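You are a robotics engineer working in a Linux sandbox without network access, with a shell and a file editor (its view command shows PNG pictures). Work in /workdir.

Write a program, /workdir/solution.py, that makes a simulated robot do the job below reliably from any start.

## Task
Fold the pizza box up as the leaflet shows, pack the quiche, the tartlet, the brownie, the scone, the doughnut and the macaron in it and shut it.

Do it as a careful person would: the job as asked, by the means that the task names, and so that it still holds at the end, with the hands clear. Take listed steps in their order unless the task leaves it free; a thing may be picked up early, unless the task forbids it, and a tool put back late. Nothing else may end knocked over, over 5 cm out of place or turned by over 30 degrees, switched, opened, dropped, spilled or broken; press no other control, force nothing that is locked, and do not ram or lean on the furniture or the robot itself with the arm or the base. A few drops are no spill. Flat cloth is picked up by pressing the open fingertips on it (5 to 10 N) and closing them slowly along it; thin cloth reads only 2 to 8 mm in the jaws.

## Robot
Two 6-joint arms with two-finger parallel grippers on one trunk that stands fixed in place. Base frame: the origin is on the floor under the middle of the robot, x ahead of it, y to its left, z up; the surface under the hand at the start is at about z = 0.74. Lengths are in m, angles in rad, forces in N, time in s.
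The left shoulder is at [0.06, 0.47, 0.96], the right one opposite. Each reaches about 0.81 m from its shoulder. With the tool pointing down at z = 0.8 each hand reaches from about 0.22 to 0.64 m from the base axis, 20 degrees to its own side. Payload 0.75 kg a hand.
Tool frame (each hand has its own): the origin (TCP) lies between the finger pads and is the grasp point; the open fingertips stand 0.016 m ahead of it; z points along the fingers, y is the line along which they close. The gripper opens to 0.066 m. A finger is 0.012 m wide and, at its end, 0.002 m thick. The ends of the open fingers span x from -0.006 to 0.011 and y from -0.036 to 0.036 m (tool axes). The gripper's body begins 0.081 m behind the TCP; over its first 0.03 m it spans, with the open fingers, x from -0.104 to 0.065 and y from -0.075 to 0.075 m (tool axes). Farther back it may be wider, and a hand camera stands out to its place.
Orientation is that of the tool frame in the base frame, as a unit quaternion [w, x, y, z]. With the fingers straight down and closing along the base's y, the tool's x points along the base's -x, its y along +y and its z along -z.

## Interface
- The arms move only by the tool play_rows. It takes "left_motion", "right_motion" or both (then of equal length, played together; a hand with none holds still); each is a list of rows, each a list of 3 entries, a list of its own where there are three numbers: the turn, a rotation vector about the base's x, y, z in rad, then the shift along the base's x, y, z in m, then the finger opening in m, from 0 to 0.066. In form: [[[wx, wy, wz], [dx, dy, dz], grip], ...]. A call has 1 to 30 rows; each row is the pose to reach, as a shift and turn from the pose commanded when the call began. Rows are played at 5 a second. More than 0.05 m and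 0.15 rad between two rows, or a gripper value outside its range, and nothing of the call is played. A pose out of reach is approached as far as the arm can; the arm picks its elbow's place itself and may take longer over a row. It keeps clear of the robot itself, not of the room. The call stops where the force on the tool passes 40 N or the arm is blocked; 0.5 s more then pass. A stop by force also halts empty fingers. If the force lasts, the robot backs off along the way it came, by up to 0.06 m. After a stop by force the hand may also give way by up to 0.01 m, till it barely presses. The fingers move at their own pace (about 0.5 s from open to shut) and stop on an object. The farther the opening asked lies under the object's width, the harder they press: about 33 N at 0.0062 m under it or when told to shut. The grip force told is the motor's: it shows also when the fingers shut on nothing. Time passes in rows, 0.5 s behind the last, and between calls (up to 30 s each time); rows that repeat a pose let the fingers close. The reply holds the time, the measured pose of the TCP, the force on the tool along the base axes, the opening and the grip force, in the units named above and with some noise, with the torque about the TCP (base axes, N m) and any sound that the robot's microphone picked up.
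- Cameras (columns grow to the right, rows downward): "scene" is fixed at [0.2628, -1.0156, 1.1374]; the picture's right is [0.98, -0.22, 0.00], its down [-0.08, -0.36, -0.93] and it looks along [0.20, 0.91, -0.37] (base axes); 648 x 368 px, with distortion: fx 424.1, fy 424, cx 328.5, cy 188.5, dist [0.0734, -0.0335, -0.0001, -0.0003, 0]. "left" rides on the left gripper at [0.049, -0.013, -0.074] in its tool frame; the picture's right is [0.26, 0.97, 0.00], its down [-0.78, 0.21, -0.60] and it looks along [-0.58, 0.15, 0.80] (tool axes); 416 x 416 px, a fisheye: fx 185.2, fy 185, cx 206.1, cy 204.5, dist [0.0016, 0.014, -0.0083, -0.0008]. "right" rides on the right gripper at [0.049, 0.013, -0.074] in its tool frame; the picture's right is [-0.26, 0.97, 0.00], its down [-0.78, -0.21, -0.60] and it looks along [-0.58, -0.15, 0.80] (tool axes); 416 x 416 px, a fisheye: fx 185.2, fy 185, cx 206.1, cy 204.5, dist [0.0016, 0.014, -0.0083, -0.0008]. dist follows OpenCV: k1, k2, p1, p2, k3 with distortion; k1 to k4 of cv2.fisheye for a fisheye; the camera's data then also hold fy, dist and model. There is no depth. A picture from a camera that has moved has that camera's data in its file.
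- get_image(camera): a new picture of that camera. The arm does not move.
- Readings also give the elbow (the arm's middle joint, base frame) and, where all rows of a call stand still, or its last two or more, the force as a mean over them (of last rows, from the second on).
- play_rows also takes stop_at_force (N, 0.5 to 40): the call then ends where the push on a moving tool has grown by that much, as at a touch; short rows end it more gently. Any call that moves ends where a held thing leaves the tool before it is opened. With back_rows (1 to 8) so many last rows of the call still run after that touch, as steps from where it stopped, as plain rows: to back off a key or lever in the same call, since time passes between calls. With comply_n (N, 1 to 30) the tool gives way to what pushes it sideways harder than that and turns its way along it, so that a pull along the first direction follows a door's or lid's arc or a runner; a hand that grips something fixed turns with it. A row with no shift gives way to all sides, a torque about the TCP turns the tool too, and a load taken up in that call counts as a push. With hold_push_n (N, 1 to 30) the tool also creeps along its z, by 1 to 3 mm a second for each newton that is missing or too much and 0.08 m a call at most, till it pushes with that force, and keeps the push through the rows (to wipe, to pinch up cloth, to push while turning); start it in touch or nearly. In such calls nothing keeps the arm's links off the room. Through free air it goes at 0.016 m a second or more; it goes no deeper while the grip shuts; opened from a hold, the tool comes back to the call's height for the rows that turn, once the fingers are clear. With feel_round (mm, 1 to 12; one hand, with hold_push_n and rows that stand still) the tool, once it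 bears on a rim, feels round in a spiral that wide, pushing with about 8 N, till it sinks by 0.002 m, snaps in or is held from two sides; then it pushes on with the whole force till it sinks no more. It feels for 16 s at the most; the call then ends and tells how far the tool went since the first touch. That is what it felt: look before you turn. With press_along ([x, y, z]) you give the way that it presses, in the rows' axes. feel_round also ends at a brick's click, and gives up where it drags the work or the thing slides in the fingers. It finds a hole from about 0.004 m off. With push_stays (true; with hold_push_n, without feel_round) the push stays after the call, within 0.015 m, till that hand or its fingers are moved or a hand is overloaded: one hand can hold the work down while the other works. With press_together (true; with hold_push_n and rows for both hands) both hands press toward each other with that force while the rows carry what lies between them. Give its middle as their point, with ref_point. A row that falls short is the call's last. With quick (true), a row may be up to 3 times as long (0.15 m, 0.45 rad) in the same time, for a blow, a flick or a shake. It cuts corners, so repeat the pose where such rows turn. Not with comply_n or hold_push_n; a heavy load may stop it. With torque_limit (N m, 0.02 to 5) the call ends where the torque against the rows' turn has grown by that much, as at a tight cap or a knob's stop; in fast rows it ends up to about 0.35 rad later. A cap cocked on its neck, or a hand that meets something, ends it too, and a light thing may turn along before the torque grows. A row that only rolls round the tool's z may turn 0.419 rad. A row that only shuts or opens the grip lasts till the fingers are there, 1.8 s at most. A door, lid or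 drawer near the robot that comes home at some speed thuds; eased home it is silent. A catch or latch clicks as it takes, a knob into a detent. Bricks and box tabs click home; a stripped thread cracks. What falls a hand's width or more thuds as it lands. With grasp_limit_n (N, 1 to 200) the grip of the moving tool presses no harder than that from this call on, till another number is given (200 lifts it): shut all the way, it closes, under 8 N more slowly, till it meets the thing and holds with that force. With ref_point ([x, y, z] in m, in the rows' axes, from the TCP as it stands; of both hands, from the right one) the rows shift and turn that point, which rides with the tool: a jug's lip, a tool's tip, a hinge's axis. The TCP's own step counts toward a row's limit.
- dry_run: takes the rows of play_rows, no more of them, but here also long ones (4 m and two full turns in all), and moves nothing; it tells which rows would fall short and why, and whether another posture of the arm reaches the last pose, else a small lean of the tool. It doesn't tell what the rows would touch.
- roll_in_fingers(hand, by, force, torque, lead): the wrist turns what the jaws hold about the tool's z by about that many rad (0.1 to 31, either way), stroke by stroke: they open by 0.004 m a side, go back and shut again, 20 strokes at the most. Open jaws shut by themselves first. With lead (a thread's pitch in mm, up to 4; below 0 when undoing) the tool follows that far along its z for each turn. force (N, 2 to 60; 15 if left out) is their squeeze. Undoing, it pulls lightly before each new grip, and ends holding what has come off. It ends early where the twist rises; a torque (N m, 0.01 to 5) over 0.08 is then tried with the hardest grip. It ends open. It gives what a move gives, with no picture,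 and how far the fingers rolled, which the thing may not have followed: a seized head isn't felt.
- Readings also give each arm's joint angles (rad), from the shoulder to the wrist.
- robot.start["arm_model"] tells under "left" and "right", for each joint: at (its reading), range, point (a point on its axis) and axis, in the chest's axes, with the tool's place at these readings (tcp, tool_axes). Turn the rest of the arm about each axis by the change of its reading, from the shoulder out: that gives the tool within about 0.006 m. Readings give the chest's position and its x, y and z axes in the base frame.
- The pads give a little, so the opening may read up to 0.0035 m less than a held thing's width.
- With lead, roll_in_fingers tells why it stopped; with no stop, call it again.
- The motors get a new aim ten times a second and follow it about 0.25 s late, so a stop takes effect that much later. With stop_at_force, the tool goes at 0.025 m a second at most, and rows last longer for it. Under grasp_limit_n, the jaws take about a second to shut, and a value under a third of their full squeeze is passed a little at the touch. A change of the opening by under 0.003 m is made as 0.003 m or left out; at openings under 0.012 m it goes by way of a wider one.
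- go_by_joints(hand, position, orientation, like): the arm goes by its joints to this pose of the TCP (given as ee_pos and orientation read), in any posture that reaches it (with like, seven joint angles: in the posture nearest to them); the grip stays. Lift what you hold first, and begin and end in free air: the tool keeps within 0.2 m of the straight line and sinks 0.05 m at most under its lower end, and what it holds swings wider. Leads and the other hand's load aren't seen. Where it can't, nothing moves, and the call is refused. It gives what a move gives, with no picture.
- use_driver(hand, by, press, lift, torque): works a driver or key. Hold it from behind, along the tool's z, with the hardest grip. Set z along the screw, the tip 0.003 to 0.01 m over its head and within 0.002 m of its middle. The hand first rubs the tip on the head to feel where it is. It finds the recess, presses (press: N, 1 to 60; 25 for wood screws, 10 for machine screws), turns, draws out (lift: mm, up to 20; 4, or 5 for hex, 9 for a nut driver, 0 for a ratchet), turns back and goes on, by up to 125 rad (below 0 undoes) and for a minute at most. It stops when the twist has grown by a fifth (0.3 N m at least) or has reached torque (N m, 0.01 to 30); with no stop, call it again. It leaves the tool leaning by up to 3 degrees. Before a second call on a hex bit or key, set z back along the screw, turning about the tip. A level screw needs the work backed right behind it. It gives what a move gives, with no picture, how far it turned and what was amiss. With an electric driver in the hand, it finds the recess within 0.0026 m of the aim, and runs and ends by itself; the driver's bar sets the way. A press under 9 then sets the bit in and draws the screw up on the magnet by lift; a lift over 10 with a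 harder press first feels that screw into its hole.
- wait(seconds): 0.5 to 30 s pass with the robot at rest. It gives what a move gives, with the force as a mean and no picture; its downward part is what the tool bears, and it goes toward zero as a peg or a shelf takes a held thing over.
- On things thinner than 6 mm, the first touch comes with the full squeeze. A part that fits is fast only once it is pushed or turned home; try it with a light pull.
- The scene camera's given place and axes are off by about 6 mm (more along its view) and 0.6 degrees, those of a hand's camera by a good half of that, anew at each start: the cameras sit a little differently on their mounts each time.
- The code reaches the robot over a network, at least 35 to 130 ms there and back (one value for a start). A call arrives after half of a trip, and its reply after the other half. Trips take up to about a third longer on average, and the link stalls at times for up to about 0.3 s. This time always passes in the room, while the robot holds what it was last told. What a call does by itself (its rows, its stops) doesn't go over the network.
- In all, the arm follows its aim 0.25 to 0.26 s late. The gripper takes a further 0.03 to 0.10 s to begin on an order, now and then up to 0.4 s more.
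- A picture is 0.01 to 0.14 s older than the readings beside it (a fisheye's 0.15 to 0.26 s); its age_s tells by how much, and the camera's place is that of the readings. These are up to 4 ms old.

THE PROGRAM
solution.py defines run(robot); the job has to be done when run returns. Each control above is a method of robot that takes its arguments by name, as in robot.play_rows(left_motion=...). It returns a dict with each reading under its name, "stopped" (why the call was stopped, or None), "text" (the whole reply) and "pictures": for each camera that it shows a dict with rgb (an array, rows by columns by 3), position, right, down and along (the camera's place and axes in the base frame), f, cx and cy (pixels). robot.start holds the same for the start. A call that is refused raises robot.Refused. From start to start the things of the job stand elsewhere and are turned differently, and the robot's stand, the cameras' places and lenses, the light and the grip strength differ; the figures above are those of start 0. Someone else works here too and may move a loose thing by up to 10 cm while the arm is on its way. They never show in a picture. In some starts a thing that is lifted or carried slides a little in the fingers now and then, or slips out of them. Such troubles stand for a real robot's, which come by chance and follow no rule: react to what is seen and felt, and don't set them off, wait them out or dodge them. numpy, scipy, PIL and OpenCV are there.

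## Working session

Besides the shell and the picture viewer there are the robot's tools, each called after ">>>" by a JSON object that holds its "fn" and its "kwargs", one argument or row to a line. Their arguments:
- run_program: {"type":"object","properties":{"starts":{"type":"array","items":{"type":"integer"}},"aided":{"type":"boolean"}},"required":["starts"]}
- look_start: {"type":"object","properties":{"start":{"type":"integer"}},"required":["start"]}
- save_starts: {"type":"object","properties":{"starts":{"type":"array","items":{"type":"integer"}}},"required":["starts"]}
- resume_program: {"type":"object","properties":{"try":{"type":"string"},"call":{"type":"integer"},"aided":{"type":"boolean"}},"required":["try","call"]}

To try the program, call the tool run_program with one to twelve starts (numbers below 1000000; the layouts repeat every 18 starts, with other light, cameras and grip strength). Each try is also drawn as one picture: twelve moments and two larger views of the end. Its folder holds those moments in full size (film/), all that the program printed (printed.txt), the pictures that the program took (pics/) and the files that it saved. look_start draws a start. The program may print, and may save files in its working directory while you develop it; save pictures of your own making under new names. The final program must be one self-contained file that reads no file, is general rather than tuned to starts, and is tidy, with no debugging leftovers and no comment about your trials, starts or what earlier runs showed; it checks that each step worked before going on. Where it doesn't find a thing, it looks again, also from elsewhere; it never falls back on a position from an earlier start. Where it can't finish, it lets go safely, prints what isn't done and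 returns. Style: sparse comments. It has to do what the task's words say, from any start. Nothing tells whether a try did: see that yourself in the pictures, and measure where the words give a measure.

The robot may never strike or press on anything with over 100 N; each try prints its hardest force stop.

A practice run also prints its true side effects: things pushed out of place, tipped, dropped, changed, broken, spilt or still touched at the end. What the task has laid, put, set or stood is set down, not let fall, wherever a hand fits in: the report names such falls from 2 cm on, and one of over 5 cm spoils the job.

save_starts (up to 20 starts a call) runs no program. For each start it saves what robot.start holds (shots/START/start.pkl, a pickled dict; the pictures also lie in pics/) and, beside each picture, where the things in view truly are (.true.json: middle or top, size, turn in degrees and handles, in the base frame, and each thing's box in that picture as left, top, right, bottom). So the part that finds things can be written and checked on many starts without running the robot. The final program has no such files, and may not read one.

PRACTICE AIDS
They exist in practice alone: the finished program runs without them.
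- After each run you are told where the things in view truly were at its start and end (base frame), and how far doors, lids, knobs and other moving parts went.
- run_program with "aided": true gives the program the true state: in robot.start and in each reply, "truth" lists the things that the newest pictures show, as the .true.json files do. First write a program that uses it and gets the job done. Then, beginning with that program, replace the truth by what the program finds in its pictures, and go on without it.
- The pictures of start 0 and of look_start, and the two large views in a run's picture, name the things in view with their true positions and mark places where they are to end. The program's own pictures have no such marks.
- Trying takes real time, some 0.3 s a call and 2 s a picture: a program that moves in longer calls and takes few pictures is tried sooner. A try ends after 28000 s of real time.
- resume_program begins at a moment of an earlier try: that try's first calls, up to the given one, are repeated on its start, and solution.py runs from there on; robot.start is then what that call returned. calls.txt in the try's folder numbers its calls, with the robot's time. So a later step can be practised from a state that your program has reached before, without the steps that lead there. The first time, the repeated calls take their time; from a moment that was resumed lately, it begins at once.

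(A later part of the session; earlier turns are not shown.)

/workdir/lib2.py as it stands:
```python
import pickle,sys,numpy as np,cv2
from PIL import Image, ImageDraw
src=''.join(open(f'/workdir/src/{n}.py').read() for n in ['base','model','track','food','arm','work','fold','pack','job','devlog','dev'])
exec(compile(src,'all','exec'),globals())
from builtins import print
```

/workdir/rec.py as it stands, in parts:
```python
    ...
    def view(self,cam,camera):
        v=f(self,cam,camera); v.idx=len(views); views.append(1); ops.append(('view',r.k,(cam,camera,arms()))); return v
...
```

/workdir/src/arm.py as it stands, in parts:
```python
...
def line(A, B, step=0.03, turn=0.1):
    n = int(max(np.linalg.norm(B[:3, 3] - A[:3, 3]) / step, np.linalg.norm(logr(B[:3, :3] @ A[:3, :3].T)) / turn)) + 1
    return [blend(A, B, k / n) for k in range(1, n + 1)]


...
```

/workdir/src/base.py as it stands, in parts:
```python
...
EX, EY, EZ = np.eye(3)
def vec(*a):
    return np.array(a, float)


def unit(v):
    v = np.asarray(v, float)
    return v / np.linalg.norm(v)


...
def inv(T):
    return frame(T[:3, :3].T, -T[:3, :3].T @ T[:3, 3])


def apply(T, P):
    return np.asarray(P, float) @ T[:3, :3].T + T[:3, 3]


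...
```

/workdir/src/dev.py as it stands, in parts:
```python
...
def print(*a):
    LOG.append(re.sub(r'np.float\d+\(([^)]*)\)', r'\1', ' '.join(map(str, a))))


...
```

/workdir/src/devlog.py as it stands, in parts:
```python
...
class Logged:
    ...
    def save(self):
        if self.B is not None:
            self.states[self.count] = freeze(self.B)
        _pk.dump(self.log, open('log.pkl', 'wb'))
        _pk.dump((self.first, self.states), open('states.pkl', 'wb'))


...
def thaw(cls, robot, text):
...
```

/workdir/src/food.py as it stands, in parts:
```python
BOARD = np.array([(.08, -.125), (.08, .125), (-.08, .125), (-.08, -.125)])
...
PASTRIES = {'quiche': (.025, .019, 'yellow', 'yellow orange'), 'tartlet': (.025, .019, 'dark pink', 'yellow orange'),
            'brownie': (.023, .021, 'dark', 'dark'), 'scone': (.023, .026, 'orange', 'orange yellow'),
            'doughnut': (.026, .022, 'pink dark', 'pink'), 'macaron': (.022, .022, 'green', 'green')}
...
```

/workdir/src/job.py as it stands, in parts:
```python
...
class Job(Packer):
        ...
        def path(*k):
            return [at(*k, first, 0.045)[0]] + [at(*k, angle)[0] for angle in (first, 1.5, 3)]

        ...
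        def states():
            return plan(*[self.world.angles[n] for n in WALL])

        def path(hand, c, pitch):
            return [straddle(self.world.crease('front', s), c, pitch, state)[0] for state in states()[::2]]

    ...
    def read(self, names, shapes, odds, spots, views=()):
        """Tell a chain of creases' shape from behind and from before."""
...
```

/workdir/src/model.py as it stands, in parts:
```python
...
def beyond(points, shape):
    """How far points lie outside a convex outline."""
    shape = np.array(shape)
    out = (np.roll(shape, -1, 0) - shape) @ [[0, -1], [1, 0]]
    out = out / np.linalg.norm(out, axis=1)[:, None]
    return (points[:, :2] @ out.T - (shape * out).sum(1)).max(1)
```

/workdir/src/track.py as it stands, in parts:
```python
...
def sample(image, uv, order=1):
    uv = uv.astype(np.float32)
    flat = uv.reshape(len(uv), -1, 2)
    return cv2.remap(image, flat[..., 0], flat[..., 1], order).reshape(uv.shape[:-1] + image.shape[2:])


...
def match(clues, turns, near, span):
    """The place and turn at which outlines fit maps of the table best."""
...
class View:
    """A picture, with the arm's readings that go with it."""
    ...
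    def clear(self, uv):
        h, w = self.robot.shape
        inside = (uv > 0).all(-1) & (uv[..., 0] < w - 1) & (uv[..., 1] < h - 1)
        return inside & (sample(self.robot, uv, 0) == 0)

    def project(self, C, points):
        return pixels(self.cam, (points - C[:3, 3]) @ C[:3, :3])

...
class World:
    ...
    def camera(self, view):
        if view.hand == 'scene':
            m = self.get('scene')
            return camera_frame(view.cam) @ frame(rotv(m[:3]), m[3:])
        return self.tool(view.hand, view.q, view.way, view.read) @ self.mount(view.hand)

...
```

>>> {"fn": "resume_program", "kwargs": {
  "try": "127_start117",
  "call": 638,
  "aided": true
}}

```text
start 117: the program ran to its end; ended at 1655 s after 618 calls; force stops 0; side effects: bake brownie broken; quiche was let fall 4 cm into its place; tartlet was let fall 4 cm into its place; brownie was let fall 4 cm into its place; picture: runs/133_start117/film.png
truly, at the start (base frame, m): pizza box middle [0.45, -0.125, 0.741], turned -176.0 degrees; quiche middle [0.624, 0.323, 0.759], turned 153.0 degrees; pizza box inside top [0.45, -0.126, 0.743], turned -176.0 degrees; tartlet middle [0.551, 0.361, 0.759], turned 153.0 degrees; brownie middle [0.586, 0.25, 0.76], turned 153.0 degrees; scone middle [0.513, 0.288, 0.763], turned 153.0 degrees; doughnut middle [0.548, 0.177, 0.761], turned 153.0 degrees; macaron middle [0.476, 0.215, 0.761], turned 153.0 degrees; pizza box right front ear middle [0.319, -0.006, 0.741], turned to -0.0 degrees (shut 90.0, open 0.0); pizza box right side middle [0.328, -0.133, 0.741], turned to 0.0 degrees (shut 90.0, open 0.0); pizza box front wall middle [0.44, 0.002, 0.741], turned to -0.0 degrees (shut 90.0, open 0.0); pizza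 box wall top middle [0.438, 0.03, 0.741], turned to -0.0 degrees (shut 90.0, open 0.0); pizza box inner wall middle [0.436, 0.058, 0.741], turned to 0.0 degrees (shut 90.0, open 0.0); pizza box right back ear middle [0.338, -0.259, 0.741], turned to 0.0 degrees (shut 90.0, open 0.0); pizza box back wall middle [0.459, -0.251, 0.741], turned to -0.0 degrees (shut 90.0, open 0.0); pizza box left front ear middle [0.562, 0.011, 0.741], turned to -0.0 degrees (shut 90.0, open 0.0)
truly, at the end (base frame, m): pizza box middle [0.365, -0.055, 0.741], turned 178.0 degrees; quiche middle [0.539, 0.211, 0.759], turned 113.0 degrees; pizza box inside top [0.365, -0.057, 0.743], turned 178.0 degrees; tartlet middle [0.505, 0.25, 0.759], turned 142.0 degrees; brownie middle [0.424, 0.007, 0.77], turned 87.0 degrees; scone middle [0.331, -0.059, 0.756], turned 94.0 degrees; doughnut middle [0.373, -0.011, 0.754], turned 172.0 degrees; macaron middle [0.391, -0.071, 0.754], turned 24.0 degrees; pizza box wall top middle [0.368, 0.043, 0.792], turned to 89.4 degrees (shut 90.0, open 0.0); pizza box inner wall middle [0.368, 0.04, 0.767], turned to 89.8 degrees (shut 90.0, open 0.0); pizza box front wall middle [0.368, 0.047, 0.767], turned to 89.4 degrees (shut 90.0, open 0.0); pizza box right lid wing middle [0.266, -0.295, 0.796], turned to 92.0 degrees (shut 90.0, open 0.0); pizza box right front ear middle [0.3, 0.045, 0.767], turned to 89.6 degrees (shut 90.0, open 0.0); pizza box lid flap middle [0.354, -0.399, 0.818], turned to 57.8 degrees (shut 90.0, open 0.0); pizza box right side middle [0.268, -0.052, 0.767], turned to 89.2 degrees (shut 90.0, open 0.0); pizza box left side middle [0.462, -0.058, 0.767], turned to 89.2 degrees (shut 90.0, open 0.0)
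truly, parts that move: pizza box right front ear turns from 90 (shut) to 0 (open) degrees: -0 at the start, -0 to 89.6 on the way, 89.6 at the end; pizza box right side turns from 90 (shut) to 0 (open) degrees: 0 at the start, 0 to 89.2 on the way, 89.2 at the end; pizza box front wall turns from 90 (shut) to 0 (open) degrees: -0 at the start, -0 to 89.4 on the way, 89.4 at the end; pizza box wall top turns from 90 (shut) to 0 (open) degrees: -0 at the start, -0 to 89.4 on the way, 89.4 at the end; pizza box inner wall turns from 90 (shut) to 0 (open) degrees: 0 at the start, 0 to 89.8 on the way, 89.8 at the end; pizza box right back ear turns from 90 (shut) to 0 (open) degrees: 0 at the start, 0 to 88.7 on the way, 88.7 at the end; pizza box back wall turns from 90 (shut) to 0 (open) degrees: -0 at the start, -0 to 14.2 on the way, 13.7 at the end; pizza box left front ear turns from 90 (shut) to 0 (open) degrees: -0 at the start, -0 to -0 on the way, -0 at the end
1256 calls, cpu 133
END brownie (array([59., 57., 29.]), 90)
END scone (array([-32., -11.,  15.]), 0)
END doughnut (array([ 9., 37., 13.]), 0)
END macaron (array([ 28., -22.,  13.]), 0)
```

```bash
cd /workdir && grep -v "chose\|look l\|== \| set:\|gripped" runs/133_start117/log.txt | awk '!/ see / || ($4>0.5)' | sed 's/array//g' | cut -c1-110 | head -150
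```

```text
641 see quiche 1.00 (618,331,750) e(-6,8) z759 tilt0
641 see tartlet 0.94 (546,369,750) e(-5,8) z759 tilt0
641 see brownie 0.97 (582,258,750) e(-4,8) z760 tilt0 turn e-2
641 see scone 1.00 (509,295,750) e(-4,7) z763 tilt0
641 see doughnut 1.00 (543,187,750) e(-5,10) z761 tilt0
641 see macaron 1.00 (471,223,750) e(-5,8) z761 tilt0
644 see quiche 0.99 (615,337,750) e(3,18) z759 tilt0
646 see quiche 0.99 (587,323,750) e(-7,9) z759 tilt0
packing the quiche: it has moved
652 see quiche 0.99 (587,325,750) e(-7,11) z759 tilt0
654 see quiche 1.00 (589,325,750) e(-5,11) z759 tilt0
DROP quiche 7/25 (([592., 303., 759.]), 'tilt', 0, 'box', ([217., 361.,  18.]))
packing the quiche: it has slipped from the fingers
668 see quiche 1.00 (589,310,750) e(-3,7) z759 tilt0
671 see quiche 0.99 (584,317,750) e(-8,14) z759 tilt0
673 see quiche 1.00 (583,317,750) e(-9,14) z759 tilt0
DROP quiche 9/25 (([553., 216., 775.]), 'tilt', 90, 'box', ([178., 274.,  34.]))
packing the quiche: it has slipped from the fingers
695 see quiche 0.56 (560,223,750) e(7,7) z775 tilt90
packing the quiche: not found: quiche
716 see quiche 0.61 (559,226,750) e(6,10) z775 tilt90
packing the quiche: not found: quiche
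737 see quiche 0.66 (559,225,750) e(6,9) z775 tilt90
packing the quiche: not found: quiche
758 see quiche 0.59 (557,225,750) e(4,9) z775 tilt90
packing the quiche: not found: quiche
779 see quiche 0.61 (557,224,750) e(4,8) z775 tilt90
packing the quiche: not found: quiche
800 see quiche 0.61 (558,224,750) e(5,8) z775 tilt90
packing the quiche: not found: quiche
RESULT packing the quiche False
815 see tartlet 0.91 (540,373,750) e(-11,12) z759 tilt0
817 see tartlet 0.91 (541,371,750) e(-10,10) z759 tilt0
DROP tartlet 12/27 (([503., 243., 769.]), 'tilt', 28, 'box', ([130., 297.,  28.]))
DROP tartlet 10/11 (([503., 243., 769.]), 'tilt', 28, 'box', ([130., 297.,  28.]))
packing the tartlet: it has slipped from the fingers
835 see tartlet 0.70 (505,252,750) e(2,9) z769 tilt28
841 see quiche 0.56 (556,225,750) e(3,9) z775 tilt90
packing the tartlet: not found: quiche
856 see tartlet 0.51 (510,244,750) e(7,1) z769 tilt28
packing the tartlet: it has moved
862 see tartlet 0.70 (509,247,750) e(6,4) z769 tilt28
868 see quiche 0.63 (560,225,750) e(7,9) z775 tilt90
868 see tartlet 0.57 (501,252,750) e(-2,9) z769 tilt28
874 see tartlet 0.60 (518,237,750) e(15,-6) z769 tilt28
877 see tartlet 0.60 (501,248,750) e(-2,5) z769 tilt28
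packing the tartlet: not found: quiche, tartlet
883 see tartlet 0.71 (506,252,750) e(3,9) z769 tilt28
889 see quiche 0.63 (557,226,750) e(4,10) z775 tilt90
packing the tartlet: not found: quiche
904 see tartlet 0.55 (503,247,750) e(-0,4) z769 tilt28
packing the tartlet: it has moved
910 see tartlet 0.73 (512,246,750) e(9,3) z769 tilt28
916 see quiche 0.63 (557,225,750) e(4,9) z775 tilt90
packing the tartlet: not found: quiche
931 see tartlet 0.51 (501,245,750) e(-2,2) z769 tilt28
packing the tartlet: it has moved
937 see tartlet 0.71 (508,247,750) e(5,4) z769 tilt28
943 see quiche 0.59 (558,224,750) e(5,8) z775 tilt90
packing the tartlet: not found: quiche
RESULT packing the tartlet False
958 see brownie 0.96 (582,259,750) e(-4,9) z760 tilt0 turn e-2
960 see brownie 0.96 (583,258,750) e(-3,8) z760 tilt0 turn e-2
DROP brownie 4/21 (([585., 250., 760.]), 'tilt', 0, 'box', ([212., 307.,  19.]))
packing the brownie: it has slipped from the fingers
975 see quiche 0.66 (532,213,750) e(-3,9) z759 tilt0
975 see brownie 0.97 (583,258,750) e(-2,8) z760 tilt0 turn e-1
981 see quiche 0.67 (529,214,750) e(-6,10) z759 tilt0
984 see quiche 0.62 (528,222,750) e(-7,18) z759 tilt0
990 see quiche 0.68 (531,214,750) e(-4,10) z759 tilt0
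packing the brownie: not found: quiche
996 see brownie 0.96 (579,257,750) e(-6,7) z760 tilt0 turn e-1
998 see brownie 0.96 (579,260,750) e(-6,10) z760 tilt0 turn e-1
DROP brownie 18/21 (([424., -14., 763.]), 'tilt', 90, 'box', ([58., 38., 22.]))
packing the brownie: it has slipped from the fingers
1013 see quiche 0.66 (529,213,750) e(-6,10) z759 tilt0
1016 see brownie 0.80 (431,-18,743) e(7,-4) z763 tilt90 turn e-12
1019 see quiche 0.67 (530,213,750) e(-5,10) z759 tilt0
1022 see quiche 0.61 (528,222,750) e(-7,19) z759 tilt0
1028 see quiche 0.68 (529,215,750) e(-6,12) z759 tilt0
packing the brownie: not found: quiche
1034 see brownie 0.90 (425,-7,743) e(1,7) z763 tilt90 turn e6
1036 see brownie 0.66 (424,-25,743) e(0,-11) z763 tilt90 turn e6
packing the brownie: it has moved
1042 see quiche 0.66 (530,213,750) e(-5,10) z759 tilt0
1045 see brownie 0.79 (431,-18,743) e(7,-4) z763 tilt90 turn e-5
1048 see quiche 0.67 (530,213,750) e(-5,10) z759 tilt0
1051 see quiche 0.60 (528,220,750) e(-7,17) z759 tilt0
1057 see quiche 0.67 (529,214,750) e(-6,11) z759 tilt0
packing the brownie: not found: quiche
1063 see brownie 0.91 (427,-4,743) e(3,10) z763 tilt90 turn e6
1065 see brownie 0.69 (421,-25,743) e(-3,-11) z763 tilt90 turn e-22
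packing the brownie: it has moved
1071 see quiche 0.67 (533,214,750) e(-2,11) z759 tilt0
1074 see brownie 0.74 (430,-20,743) e(6,-6) z763 tilt90 turn e6
1077 see quiche 0.67 (530,213,750) e(-5,10) z759 tilt0
1080 see quiche 0.62 (527,220,750) e(-8,17) z759 tilt0
1086 see quiche 0.68 (529,214,750) e(-6,11) z759 tilt0
packing the brownie: not found: quiche
RESULT packing the brownie False
1092 see scone 0.90 (507,299,750) e(-8,8) z763 tilt0
1094 see scone 0.92 (511,300,750) e(-4,9) z763 tilt0
DROP scone 14/22 (([421., 109., 753.]), 'tilt', 0, 'box', ([ 51., 162.,  12.]))
DROP scone 11/14 (([421., 109., 753.]), 'tilt', 0, 'box', ([ 51., 162.,  12.]))
packing the scone: it has slipped from the fingers
1111 see quiche 0.68 (530,214,750) e(-5,11) z759 tilt0
1111 see scone 0.96 (419,120,740) e(-2,11) z753 tilt0
1117 see quiche 0.66 (528,211,750) e(-7,8) z759 tilt0
1120 see quiche 0.55 (529,219,750) e(-6,16) z759 tilt0
1126 see quiche 0.67 (527,214,750) e(-8,11) z759 tilt0
packing the scone: not found: quiche
1132 see scone 0.97 (417,115,740) e(-4,6) z753 tilt0
1134 see scone 0.99 (416,114,740) e(-5,5) z753 tilt0
1145 see scone 1.00 (327,-54,743) e(-4,8) z756 tilt0
RESULT packing the scone True
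1148 see doughnut 0.94 (520,167,750) e(-9,16) z761 tilt0
packing the doughnut: it has moved
1154 see doughnut 0.96 (521,161,750) e(-8,10) z761 tilt0
1156 see doughnut 0.97 (522,159,750) e(-7,8) z761 tilt0
DROP doughnut 5/15 (([531., 147., 761.]), 'tilt', 0, 'box', ([160., 203.,  20.]))
packing the doughnut: it has slipped from the fingers
1172 see quiche 0.82 (538,211,750) e(3,4) z774 tilt52
1172 see doughnut 1.00 (529,162,750) e(-2,15) z761 tilt0
1175 see doughnut 0.96 (525,163,750) e(-6,16) z761 tilt0
1177 see doughnut 0.95 (522,164,750) e(-9,17) z761 tilt0
DROP doughnut 3/15 (([527., 148., 761.]), 'tilt', 0, 'box', ([156., 204.,  20.]))
packing the doughnut: it has slipped from the fingers
1192 see doughnut 1.00 (527,157,750) e(0,9) z761 tilt0
1195 see doughnut 0.97 (521,164,750) e(-6,16) z761 tilt0
1197 see doughnut 0.98 (520,164,750) e(-7,16) z761 tilt0
1208 see doughnut 0.99 (372,-5,743) e(-2,10) z754 tilt0
RESULT packing the doughnut True
1211 see macaron 0.99 (468,220,750) e(-7,5) z761 tilt0
1213 see macaron 1.00 (467,219,750) e(-8,4) z761 tilt0
DROP macaron 21/23 (([397., -51., 761.]), 'tilt', 34, 'box', ([33., -1., 20.]))
DROP macaron 4/18 (([397., -51., 761.]), 'tilt', 34, 'box', ([33., -1., 20.]))
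packing the macaron: it has slipped from the fingers
1234 see macaron 0.81 (397,-46,743) e(0,5) z761 tilt34
1237 see macaron 0.87 (395,-45,743) e(-2,6) z761 tilt34
1239 see macaron 0.87 (393,-46,743) e(-4,5) z761 tilt34
1250 see macaron 1.00 (390,-62,743) e(-1,9) z754 tilt0
RESULT packing the macaron True
END quiche (([170., 263.,  18.]), 0)
END tartlet (([135., 301.,  18.]), 0)
END brownie (([59., 57., 29.]), 90)
END scone (([-32., -11.,  15.]), 0)
END doughnut (([ 9., 37., 13.]), 0)
END macaron (([ 28., -22.,  13.]), 0)
```

View /workdir/runs/133_start117/film.png

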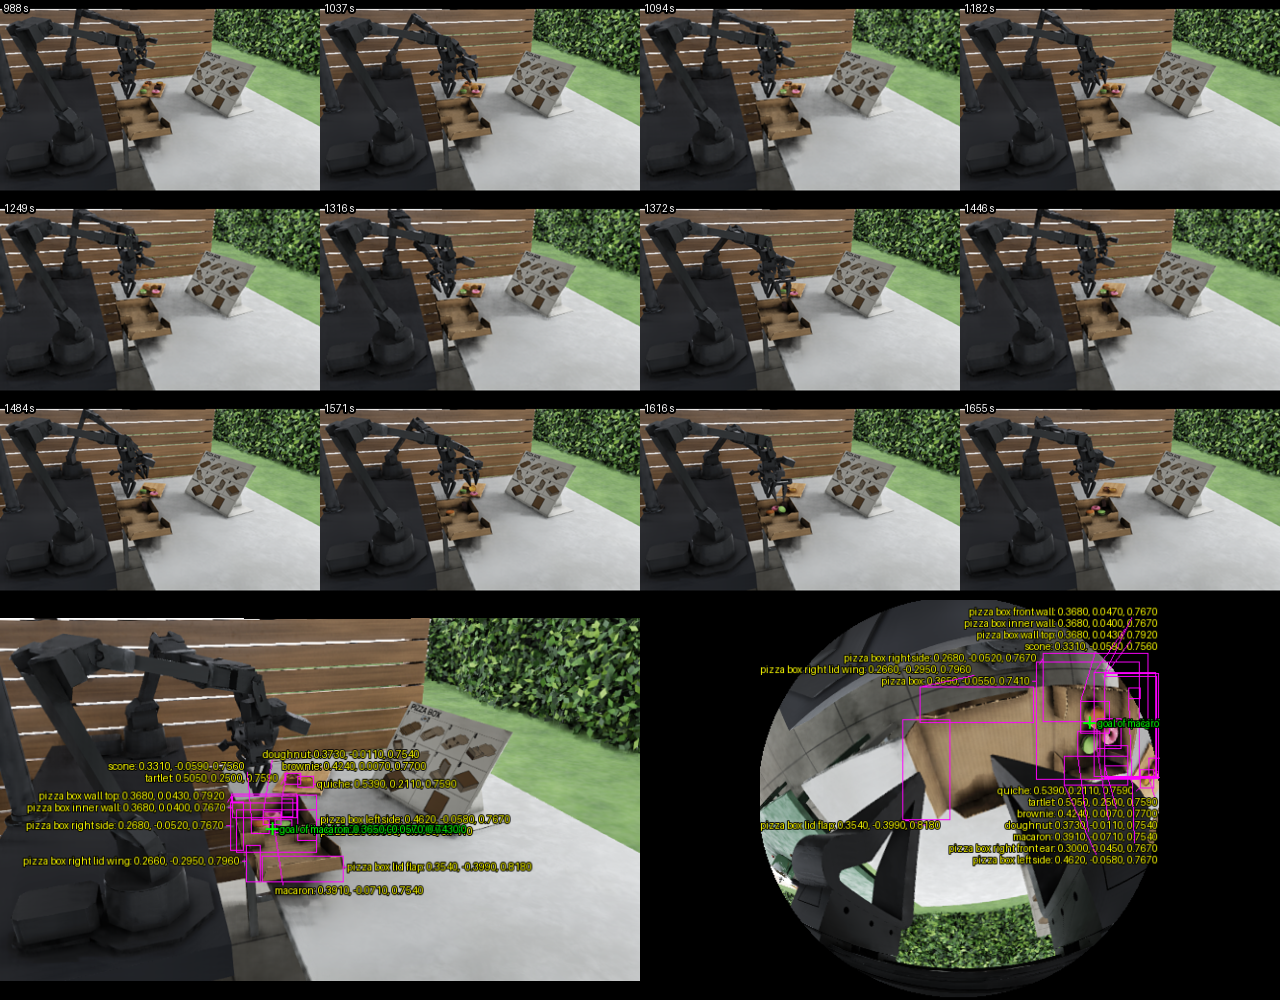

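```bash
cd /workdir && cat > t56.py <<'EOF'
exec(open('/workdir/lib2.py').read())
from PIL import Image
def load(run):
    return pickle.load(open(f'runs/{run}/log.pkl','rb')), pickle.load(open(f'runs/{run}/states.pkl','rb'))[0]
L={r:load(r) for r in ('132_start117','131_start7','133_start117')}
def hue_at(run,c,x,y,r=3):
    log,first=L[run]; v=View(log[c-first][2]['pictures']['left'],'left')
    p=v.rgb[y-r:y+r+1,x-r:x+r+1].reshape(-1,3); h=-np.diff(np.log(p+6),axis=1)
    return np.round(h.mean(0),2), np.round(h.std(0),2), round(p.mean())
for lab,*a in [('tart bottom','132_start117',726,205,135),('tart bottom','132_start117',724,210,118),('tart side','132_start117',714,210,120),('tart face','132_start117',714,210,152),
  ('scone side','132_start117',714,240,75),('scone side2','132_start117',714,232,88),('scone bottom','132_start117',734,135,85),('wood','132_start117',714,170,50),('wood','132_start117',714,320,50),('wood shadow','132_start117',714,170,85),
  ('wood','132_start117',736,230,50),('wood sh','132_start117',736,180,130),('card','132_start117',731,240,60),('card sh','132_start117',731,320,140),('card sh','132_start117',790,250,100),('card wall','132_start117',790,260,70),('tart in hand','132_start117',731,215,170),
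  ('quiche top','132_start117',714,118,75),('mac cream','132_start117',766,215,131),('brownie top','132_start117',766,340,100)]:
    print(lab,*hue_at(*a))
log,first=L['131_start7']
cs=[k for k,e in enumerate(log) if e[0]=='get_image'][:14]; print(cs)
for lab,*a in [('q bottom','131_start7',cs[10],215,175),('q side','131_start7',cs[6],210,155),('wood','131_start7',cs[6],190,50),('wood','131_start7',cs[3],150,60),('wood sh','131_start7',cs[3],215,110),('scone side','131_start7',cs[6],205,44)]:
    print(lab,*hue_at(*a,r=2))
EOF
python3 t56.py
```

```text
tart bottom [0.38 0.6 ] [0.01 0.01] 96
tart bottom [0.36 0.58] [0.01 0.01] 117
tart side [0.37 0.49] [0.01 0.02] 70
tart face [0.42 0.6 ] [0.01 0.02] 84
scone side [0.12 0.35] [0.02 0.03] 159
scone side2 [0.11 0.33] [0.01 0.02] 169
scone bottom [0.25 0.45] [0.01 0.02] 80
wood [0.24 0.28] [0.01 0.01] 104
wood [0.24 0.39] [0.01 0.01] 124
wood shadow [0.24 0.19] [0.01 0.02] 48
wood [0.19 0.31] [0.   0.01] 139
wood sh [0.28 0.38] [0.   0.01] 103
card [0.18 0.28] [0. 0.] 129
card sh [0.24 0.25] [0.03 0.01] 30
card sh [0.19 0.3 ] [0.01 0.01] 58
card wall [0.04 0.04] [0.04 0.06] 102
tart in hand [0.37 0.58] [0.01 0.01] 93
quiche top [0.18 0.87] [0.06 0.12] 124
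mac cream [-0.08  0.32] [0.11 0.18] 147
brownie top [0.4 0.2] [0.02 0.01] 55
[5, 8, 10, 14, 20, 25, 27, 29, 31, 36, 38, 40, 42, 45]
q bottom [0.35 0.58] [0.01 0.01] 110
q side [0.26 0.54] [0.01 0.01] 139
wood [0.29 0.4 ] [0.02 0.06] 71
wood [0.29 0.36] [0.01 0.01] 91
wood sh [0.18 0.1 ] [0.02 0.02] 27
scone side [0.25 0.43] [0.01 0.01] 53
```

```bash
cd /workdir && python3 - <<'EOF'
import pickle
log=pickle.load(open('runs/133_start117/log.pkl','rb'))
for t in log[695-638][2]['truth']:
    if t['name'] in ('quiche','doughnut','brownie'): print(t)
EOF
cat ov.py | head -30; cat src/base.py; sed -n 1,27p src/track.py; grep -n "def camera" -A8 src/track.py; grep -n "^PANELS" -B22 -A26 src/model.py
```

```text
{'name': 'quiche', 'centre': [0.553, 0.216, 0.775], 'size': [0.05, 0.05, 0.019], 'yaw': 155.0, 'tilt': 90, 'foot_top_z': [0.745, 0.804]}
{'name': 'brownie', 'centre': [0.586, 0.25, 0.76], 'size': [0.046, 0.04, 0.021], 'yaw': 153.0, 'tilt': 0, 'foot_top_z': [0.75, 0.771]}
{'name': 'doughnut', 'centre': [0.548, 0.177, 0.761], 'size': [0.052, 0.052, 0.022], 'yaw': 153.0, 'tilt': 0, 'foot_top_z': [0.75, 0.771]}
from replay import *
import cv2
def overlay(M,B,v,z=2):
    W=B.world
    im=cv2.resize(np.ascontiguousarray(v.cam['rgb']),None,fx=z,fy=z,interpolation=cv2.INTER_CUBIC)
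    C,(panel,points,uv,n,grad,t,crease,_)=W.marks(v,W.frames())
    r,H,found,panel,crease=W.edges(v,W.frames(),3)
    for p,ok,c in zip(uv,found&(abs(r)<1.5),crease):
        cv2.circle(im,(int((p[0]+.5)*z),int((p[1]+.5)*z)),2,(0,0,255) if c else (0,255,0) if ok else (255,0,0),-1)
    return im
def at(M,run,call):
    """state before picture `call`, and its view"""
    B,log=body(M,run,call-1)
    n,kw,r,_=log[call]
    return B,B.view(r['pictures'][kw['camera']],kw['camera']),r
if __name__=='__main__':
    M=load(); ims=[]
    for a in sys.argv[1:]:
        run,call=a.split('@')
        B,v,r=at(M,run,int(call))
        B.world.review=lambda *a:None
        B.world.loosen(.01,.04); B.study(v)
        print(a,{k:round(np.degrees(x)) for k,x in B.world.angles.items() if abs(x)>.05})
        ims.append(overlay(M,B,v))
    Image.fromarray(np.hstack(ims)).save('v/a.png')
"""Folds the pizza box, packs the six pastries in it and shuts it.

A model of the blank is fitted to the cameras' pictures before and after every move, together with the errors of both
arms. Each step has a test, and is done again till the pictures show that it holds.
"""
import re
from contextlib import suppress
from functools import partial
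from itertools import dropwhile, product

import cv2
import numpy as np
from scipy.spatial.transform import Rotation as Rot

HANDS = ('left', 'right')
SIGN = {'left': -1.0, 'right': 1.0}
SHOULDER = {'left': np.array([0.06, 0.47, 0.96]), 'right': np.array([0.06, -0.47, 0.96])}
UPPER, BEND, FORE, HAND = 0.3059, np.arctan2(0.06, 0.3), 0.3, 0.1997
Q_LOW = np.array([-3.05, -1.81, 0.04, -3.05, -1.83, -3.05])
Q_HIGH = np.array([3.05, 1.22, 3.10, 3.05, 2.19, 3.05])
EX, EY, EZ = np.eye(3)


def vec(*a):
    return np.array(a, float)


def unit(v):
    v = np.asarray(v, float)
    return v / np.linalg.norm(v)


def rotv(w):
    return Rot.from_rotvec(w).as_matrix()


def logr(R):
    return Rot.from_matrix(R).as_rotvec()


def rx(a):
    c, s = np.cos(a), np.sin(a)
    return np.array([[1, 0, 0], [0, c, -s], [0, s, c]])


def ry(a):
    c, s = np.cos(a), np.sin(a)
    return np.array([[c, 0, s], [0, 1, 0], [-s, 0, c]])


def rz(a):
    c, s = np.cos(a), np.sin(a)
    return np.array([[c, -s, 0], [s, c, 0], [0, 0, 1]])


def frame(R=np.eye(3), p=(0, 0, 0)):
    T = np.eye(4)
    T[:3, :3], T[:3, 3] = R, p
    return T


def inv(T):
    return frame(T[:3, :3].T, -T[:3, :3].T @ T[:3, 3])


def apply(T, P):
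    return np.asarray(P, float) @ T[:3, :3].T + T[:3, 3]


def wrap(a):
    return (a + np.pi) % (2 * np.pi) - np.pi


def blend(A, B, t):
    return frame(rotv(t * logr(B[:3, :3] @ A[:3, :3].T)) @ A[:3, :3], A[:3, 3] + t * (B[:3, 3] - A[:3, 3]))


def chain(hand, q):
    """Tool pose, and a point on and the direction of each joint's axis."""
    s = SIGN[hand]
    R0 = rz(s * q[0])
    p0 = SHOULDER[hand]
    p2 = p0 + R0 @ ry(q[1] + BEND) @ EZ * UPPER
    R2 = R0 @ ry(q[1] + q[2] - np.pi / 2)
    p4 = p2 + R2[:, 0] * FORE
    R3 = R2 @ rx(s * q[3])
    R4 = R3 @ ry(q[4])
    T = frame(R4 @ rx(s * q[5]) @ ry(np.pi / 2), p4 + R4[:, 0] * HAND)
    axes = np.array([s * EZ, R0[:, 1], R0[:, 1], s * R2[:, 0], R3[:, 1], s * R4[:, 0]])
    return T, np.array([p0, p0, p2, p4, p4, p4]), axes


def fk(hand, q):
    return chain(hand, q)[0]


def jacobian(hand, q, point=None):
    T, P, A = chain(hand, q)
    return np.vstack([np.cross(A, (T[:3, 3] if point is None else point) - P).T, A.T])


def stretch(hand, T):
    return np.linalg.norm(T[:3, 3] - HAND * T[:3, 2] - SHOULDER[hand])


def ik(hand, T, near=None):
    s = SIGN[hand]
    w = T[:3, 3] - HAND * T[:3, 2] - SHOULDER[hand]
    d = np.clip(np.linalg.norm(w), 0.05, UPPER + FORE - 1e-4)
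    yaw = np.arctan2(w[1], w[0])
    lean = np.arctan2(np.hypot(w[0], w[1]), w[2])
    q1 = lean - np.arccos((UPPER**2 + d * d - FORE**2) / (2 * UPPER * d)) - BEND
    q2 = np.pi - np.arccos((UPPER**2 + FORE**2 - d * d) / (2 * UPPER * FORE)) + BEND
    M = (rz(yaw) @ ry(q1 + q2 - np.pi / 2)).T @ T[:3, :3] @ ry(-np.pi / 2)
    a, b, c = np.arctan2(M[1, 0], -M[2, 0]), np.arccos(np.clip(M[0, 0], -1, 1)), np.arctan2(M[0, 1], M[0, 2])
    if near is not None and abs(s * a - near[3]) > abs(s * wrap(a + np.pi) - near[3]):
        a, b, c = wrap(a + np.pi), -b, wrap(c + np.pi)
    q = np.array([s * yaw, q1, q2, s * a, b, s * c])
    if near is not None:
        q[5] = near[5] + wrap(q[5] - near[5])
    return q


def rays(cam, uv):
    """Unit rays of pixels, in the camera's axes."""
    x = (np.asarray(uv, float).reshape(-1, 2) - [cam['cx'], cam['cy']]) / [cam['f'], cam['fy']]
    k = cam['dist']
    if cam['model'] == 'fisheye':
        td = np.linalg.norm(x, axis=1)
        t = td.copy()
        for _ in range(8):
            t = td / (1 + k[0] * t**2 + k[1] * t**4 + k[2] * t**6 + k[3] * t**8)
        return np.c_[x * (np.sin(t) / np.maximum(td, 1e-9))[:, None], np.cos(t)]
    p = cv2.undistortPoints(x[:, None], np.eye(3), np.array(k, float))[:, 0]
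    d = np.c_[p, np.ones(len(p))]
    return d / np.linalg.norm(d, axis=1)[:, None]


def pixels(cam, q):
    """Pixels of points given in the camera's axes."""
    k = cam['dist']
    if cam['model'] == 'fisheye':
        r = np.hypot(q[:, 0], q[:, 1])
        t = np.minimum(np.arctan2(r, q[:, 2]), 1.45)
        td = t * (1 + k[0] * t**2 + k[1] * t**4 + k[2] * t**6 + k[3] * t**8)
        x = q[:, :2] * (td / np.maximum(r, 1e-12))[:, None]
    else:
        x = q[:, :2] / np.maximum(q[:, 2:], 1e-3)
        r2 = np.minimum((x**2).sum(1), 1.5)
        a, b = x[:, 0], x[:, 1]
        s = 1 + k[0] * r2 + k[1] * r2**2 + k[4] * r2**3
        x = np.c_[a * s + 2 * k[2] * a * b + k[3] * (r2 + 2 * a * a), b * s + k[2] * (r2 + 2 * b * b) + 2 * k[3] * a * b]
    return x * [cam['f'], cam['fy']] + [cam['cx'], cam['cy']]


def camera_frame(cam):
    M = np.array([cam['right'], cam['down'], cam['along']], float).T
    return frame(Rot.from_matrix(M).as_matrix(), cam['position'])


def tool_frame(reply, hand):
    w, x, y, z = reply[hand + '_orientation']
    return frame(Rot.from_quat([x, y, z, w]).as_matrix(), reply[hand + '_ee_pos'])


def joints(reply, hand):
    return np.delete(np.array(reply[hand + '_joint angles'], float), 2)


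def aim(along, camera_side):
    """Tool axes from the way the fingers point and the side that the camera is on."""
    z = unit(along)
    x = unit(camera_side - z * np.dot(camera_side, z))
    return np.array([x, np.cross(z, x), z]).T


MOUNT = {h: frame(Rot.from_matrix([[-s * .2556, -.7758, -.5768], [.9667, -s * .205, -s * .1528],
                                   [0, -.5967, .8024]]).as_matrix(), (.0488, s * .0128, -.0732))
         for h, s in SIGN.items()}
OPEN, TIP = 0.066, vec(0.0034, 0, 0.016)
PLAY = vec(5, 2, 4, 5, 5, 7) * 1e-3
LOCAL = vec(4, 3, 5, 8, 8, 8) * 1e-3
CELL = 0.004
GROUND = np.stack(np.meshgrid(np.arange(0.1, 0.85, CELL), np.arange(-0.8, 0.6, CELL)), -1)
UNMARKED = [NAMES.index(n) for n in WALL]


def sample(image, uv, order=1):
    uv = uv.astype(np.float32)
    flat = uv.reshape(len(uv), -1, 2)
    return cv2.remap(image, flat[..., 0], flat[..., 1], order).reshape(uv.shape[:-1] + image.shape[2:])


def peak(values, steps):
    j = values[:, 1:-1].argmax(1) + 1
    i = np.arange(len(j))
    a, b, c = values[i, j - 1], values[i, j], values[i, j + 1]
    shift = np.clip(0.5 * (a - c) / np.minimum(a - 2 * b + c, -1e-6), -1, 1)
    return steps[j] + shift * (steps[1] - steps[0]), np.where((b >= a) & (b >= c), b, 0)


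204:    def camera(self, view):
205-        if view.hand == 'scene':
206-            m = self.get('scene')
207-            return camera_frame(view.cam) @ frame(rotv(m[:3]), m[3:])
208-        return self.tool(view.hand, view.q, view.way, view.read) @ self.mount(view.hand)
209-
210-    def arm_rows(self, H, hand, q, way, points, grad):
211-        """How a measurement grad . point changes with the joint errors, for points that ride on the hand."""
212-        _, on, axes = chain(hand, q + self.error(hand, q, way))
--
217:    def camera_rows(self, view, C, points, grad):
218-        H = np.zeros((len(points), len(self.x)))
219-        if view.hand != 'scene':
220-            self.arm_rows(H, view.hand, view.q, view.way, points, -grad)
221-        i = self.at['scene' if view.hand == 'scene' else view.hand + 'mount']
222-        H[:, i] = -np.c_[np.cross(points - C[:3, 3], grad) @ C[:3, :3], grad @ C[:3, :3]]
223-        return H
224-
225-    def update(self, measure, rounds):
11-    panels = {'base': (None, (0, 0), (1, 0), mirrored([(.0965, -.1015), (.0965, .1015)]))}
12-    for name, parent, at, way, half in [
13-            ('front', 'base', .1015, 1, [(.098, .1015), (.098, .1515)]),
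14-            ('top', 'front', .1515, 1, [(.094, .1515), (.094, .1585)]),
15-            ('inner', 'top', .1585, 1, [(.0935, .1585), (.091, .2058)]),
16-            ('back', 'base', -.1015, -1, [(.097, -.1515), (.097, -.1015)]),
17-            ('lid', 'back', -.1515, -1, [(.092, -.345), (.092, -.1515)]),
18-            ('flap', 'lid', -.345, -1, [(.075, -.3866), (.0874, -.345)])]:
19-        panels[name] = (parent, (0, at), (0, way), mirrored(half))
20-    for s, tag in ((1, '+'), (-1, '-')):
21-        for name, parent, at, way, shape in [
22-                ('side', 'base', (.0965, 0), (1, 0), [(.0965, -.098), (.1461, -.098), (.1461, .098), (.0965, .098)]),
23-                ('front ear', 'side' + tag, (.12, .098), (0, 1),
24-                 [(.0998, .098), (.1461, .098), (.1461, .1325), (.1349, .1575), (.0998, .1575)]),
25-                ('back ear', 'side' + tag, (.12, -.098), (0, -1),
26-                 [(.0995, -.1551), (.1344, -.1551), (.1443, -.1351), (.1443, -.098), (.0995, -.098)]),
27-                ('wing', 'lid', (.092, -.25), (1, 0),
28-                 [(.092, -.3384), (.1338, -.3217), (.1338, -.2024), (.1162, -.172), (.1, -.1587), (.092, -.155)])]:
29-            panels[name + tag] = (parent, (s * at[0], at[1]), (s * way[0], way[1]), [(s * x, y) for x, y in shape[::s]])
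30-    return panels
31-
32-
33:PANELS = make_panels()
34-NAMES = list(PANELS)
35-HINGES = NAMES[1:]
36-SIDES = ('side-', 'side+')
37-EARS = ('back ear-', 'back ear+', 'front ear+', 'front ear-')
38-WALL = ('front', 'top', 'inner')
39-LID = ('back', 'lid', 'flap')
40-CUT, HOLE, FOLD = range(3)
41-
42-
43-def lineage(name):
44-    return [] if name == 'base' else lineage(PANELS[name][0]) + [name]
45-
46-
47-def make_marks():
48-    """Points along every edge and crease: panel, kind, hinge, place, outward direction."""
49-    marks = []
50-
51-    def add(name, kind, hinge, a, b):
52-        a, b = vec(*a, 0), vec(*b, 0)
53-        n = max(1, int(np.linalg.norm(b - a) / 0.005))
54-        for t in (np.arange(n) + 0.5) / n:
55-            marks.append((NAMES.index(name), kind, hinge, a + t * (b - a), np.cross(unit(b - a), EZ)))
56-
57-    for name, (_, _, _, shape) in PANELS.items():
58-        near = [n for n in HINGES if n == name or PANELS[n][0] == name]
59-        for a, b in zip(shape, shape[1:] + shape[:1]):
```

```bash
cd /workdir && cat > t57.py <<'EOF'
# build the pastry data set
exec(open('/workdir/lib2.py').read())
import base64,glob,re,os
class R: pass
def st(states,c):
    return thaw(Job,R(),base64.b64encode(pickle.dumps((c,states[c]))))
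os.makedirs('v/food',exist_ok=True)
for run in sys.argv[1:]:
  for d in sorted(glob.glob(f'runs/{run}*')):
    log=pickle.load(open(d+'/log.pkl','rb')); first,states=pickle.load(open(d+'/states.pkl','rb'))
    calls={}
    for l in open(d+'/log.txt'):
        m=re.match(r'(\d+) see (\w+) (\S+) \((\S+)\)',l)
        if m: calls.setdefault(int(m[1]),{})[m[2]]=float(m[3]),vec(*m[4].split(','))/1e3
        m=re.match(r'(\d+) PIC',l)
        if m: calls.setdefault(int(m[1]),{})
    out=[]
    for c,seen in calls.items():
        A,B=st(states,c-1),st(states,c)
        r=log[c-first][2]
        v=A.view(r['pictures']['left'],'left')
        out.append(dict(run=os.path.basename(d),call=c,cam=v.cam,robot=v.robot,C=B.world.camera(v),box=B.world.box,board=B.board,seen=seen,
                        truth={n:t for n,t in truth(r).items() if n in PASTRIES}))
    pickle.dump(out,open(f'v/food/{os.path.basename(d)}.pkl','wb')); print(d,len(out))
EOF
python3 t57.py 127_ 132_ 133_ 111_start11 2>&1 | tail -20; du -sh v/food
```

```text
runs/127_start110 13
runs/127_start111 15
runs/127_start112 15
runs/127_start113 13
runs/127_start114 13
runs/127_start115 13
runs/127_start116 13
runs/127_start117 17
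runs/127_start118 13
runs/127_start119 13
runs/127_start120 13
runs/127_start121 14
runs/132_start117 30
runs/133_start117 139
runs/111_start11 26
239M	v/food
```

```bash
cd /workdir && cat > t58.py <<'EOF'
exec(open('/workdir/lib2.py').read())
import glob
import collections
S=collections.defaultdict(list)
for f in sorted(glob.glob('v/food/127*.pkl')):
    for e in pickle.load(open(f,'rb')):
        if len(e['seen'])!=1: continue
        (name,(sc,p)),=e['seen'].items()
        if sc<0.85: continue
        v=View(e['cam'],'left'); v.robot=e['robot']; C=e['C']; r,h=PASTRIES[name][:2]
        a=np.random.rand(150)*2*np.pi; ring=np.c_[np.cos(a),np.sin(a),0*a]
        def add(lab,pts,ok=True):
            uv=v.project(C,pts); m=v.clear(uv)&ok
            if m.any():
                px=sample(v.rgb,uv[m]); S[lab].append(np.c_[-np.diff(np.log(px+6),axis=1),px.mean(1)])
        k=np.random.rand(150,1)
        add(name+' mid',p+ring*r*0.5*k+0.9*h*EZ); add(name+' rim',p+ring*r*(0.72+.15*k)+0.9*h*EZ)
        add(name+' side',p+ring*r*0.95+h*(.25+.35*k)*EZ,ring@unit(C[:3,3]-p)>0.3)
        add('board' if p[2]>0.745 else 'card',p+ring*(r+0.004+0.006*k),(ring@unit(C[:3,3]-p)>0.1)&(beyond(apply(inv(e['board']),p+ring*(r+0.02)),BOARD)<0 if p[2]>0.745 else True))
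W=Image.new('RGB',(5*300,4*300),'white'); d=ImageDraw.Draw(W)
for i,(lab,x) in enumerate(sorted(S.items())):
    x=np.vstack(x); ox,oy=i%5*300,i//5*300
    P=lambda a,b:(ox+(a+.4)*220,oy+290-(b+.35)*190)
    for g in np.arange(-.4,1.2,.2):
        if g<.9: d.line([P(g,-.35),P(g,1.15)],fill=(220,220,220) if abs(g)>.01 else (120,120,120))
        d.line([P(-.4,g+.2),P(.9,g+.2)],fill=(220,220,220) if abs(g+.2)>.01 else (120,120,120))
    for a,b,br in x[np.random.permutation(len(x))[:2500]]:
        if -.4<a<.9 and -.35<b<1.15: d.point(P(a,b),fill=(255,0,0) if br>90 else (0,150,0) if br>45 else (0,0,255))
    d.text((ox+3,oy+3),f'{lab} {np.median(x,0).round(2)}',fill='black')
W.save('v/a.png')
EOF
python3 t58.py
```

```text
(no output)
```

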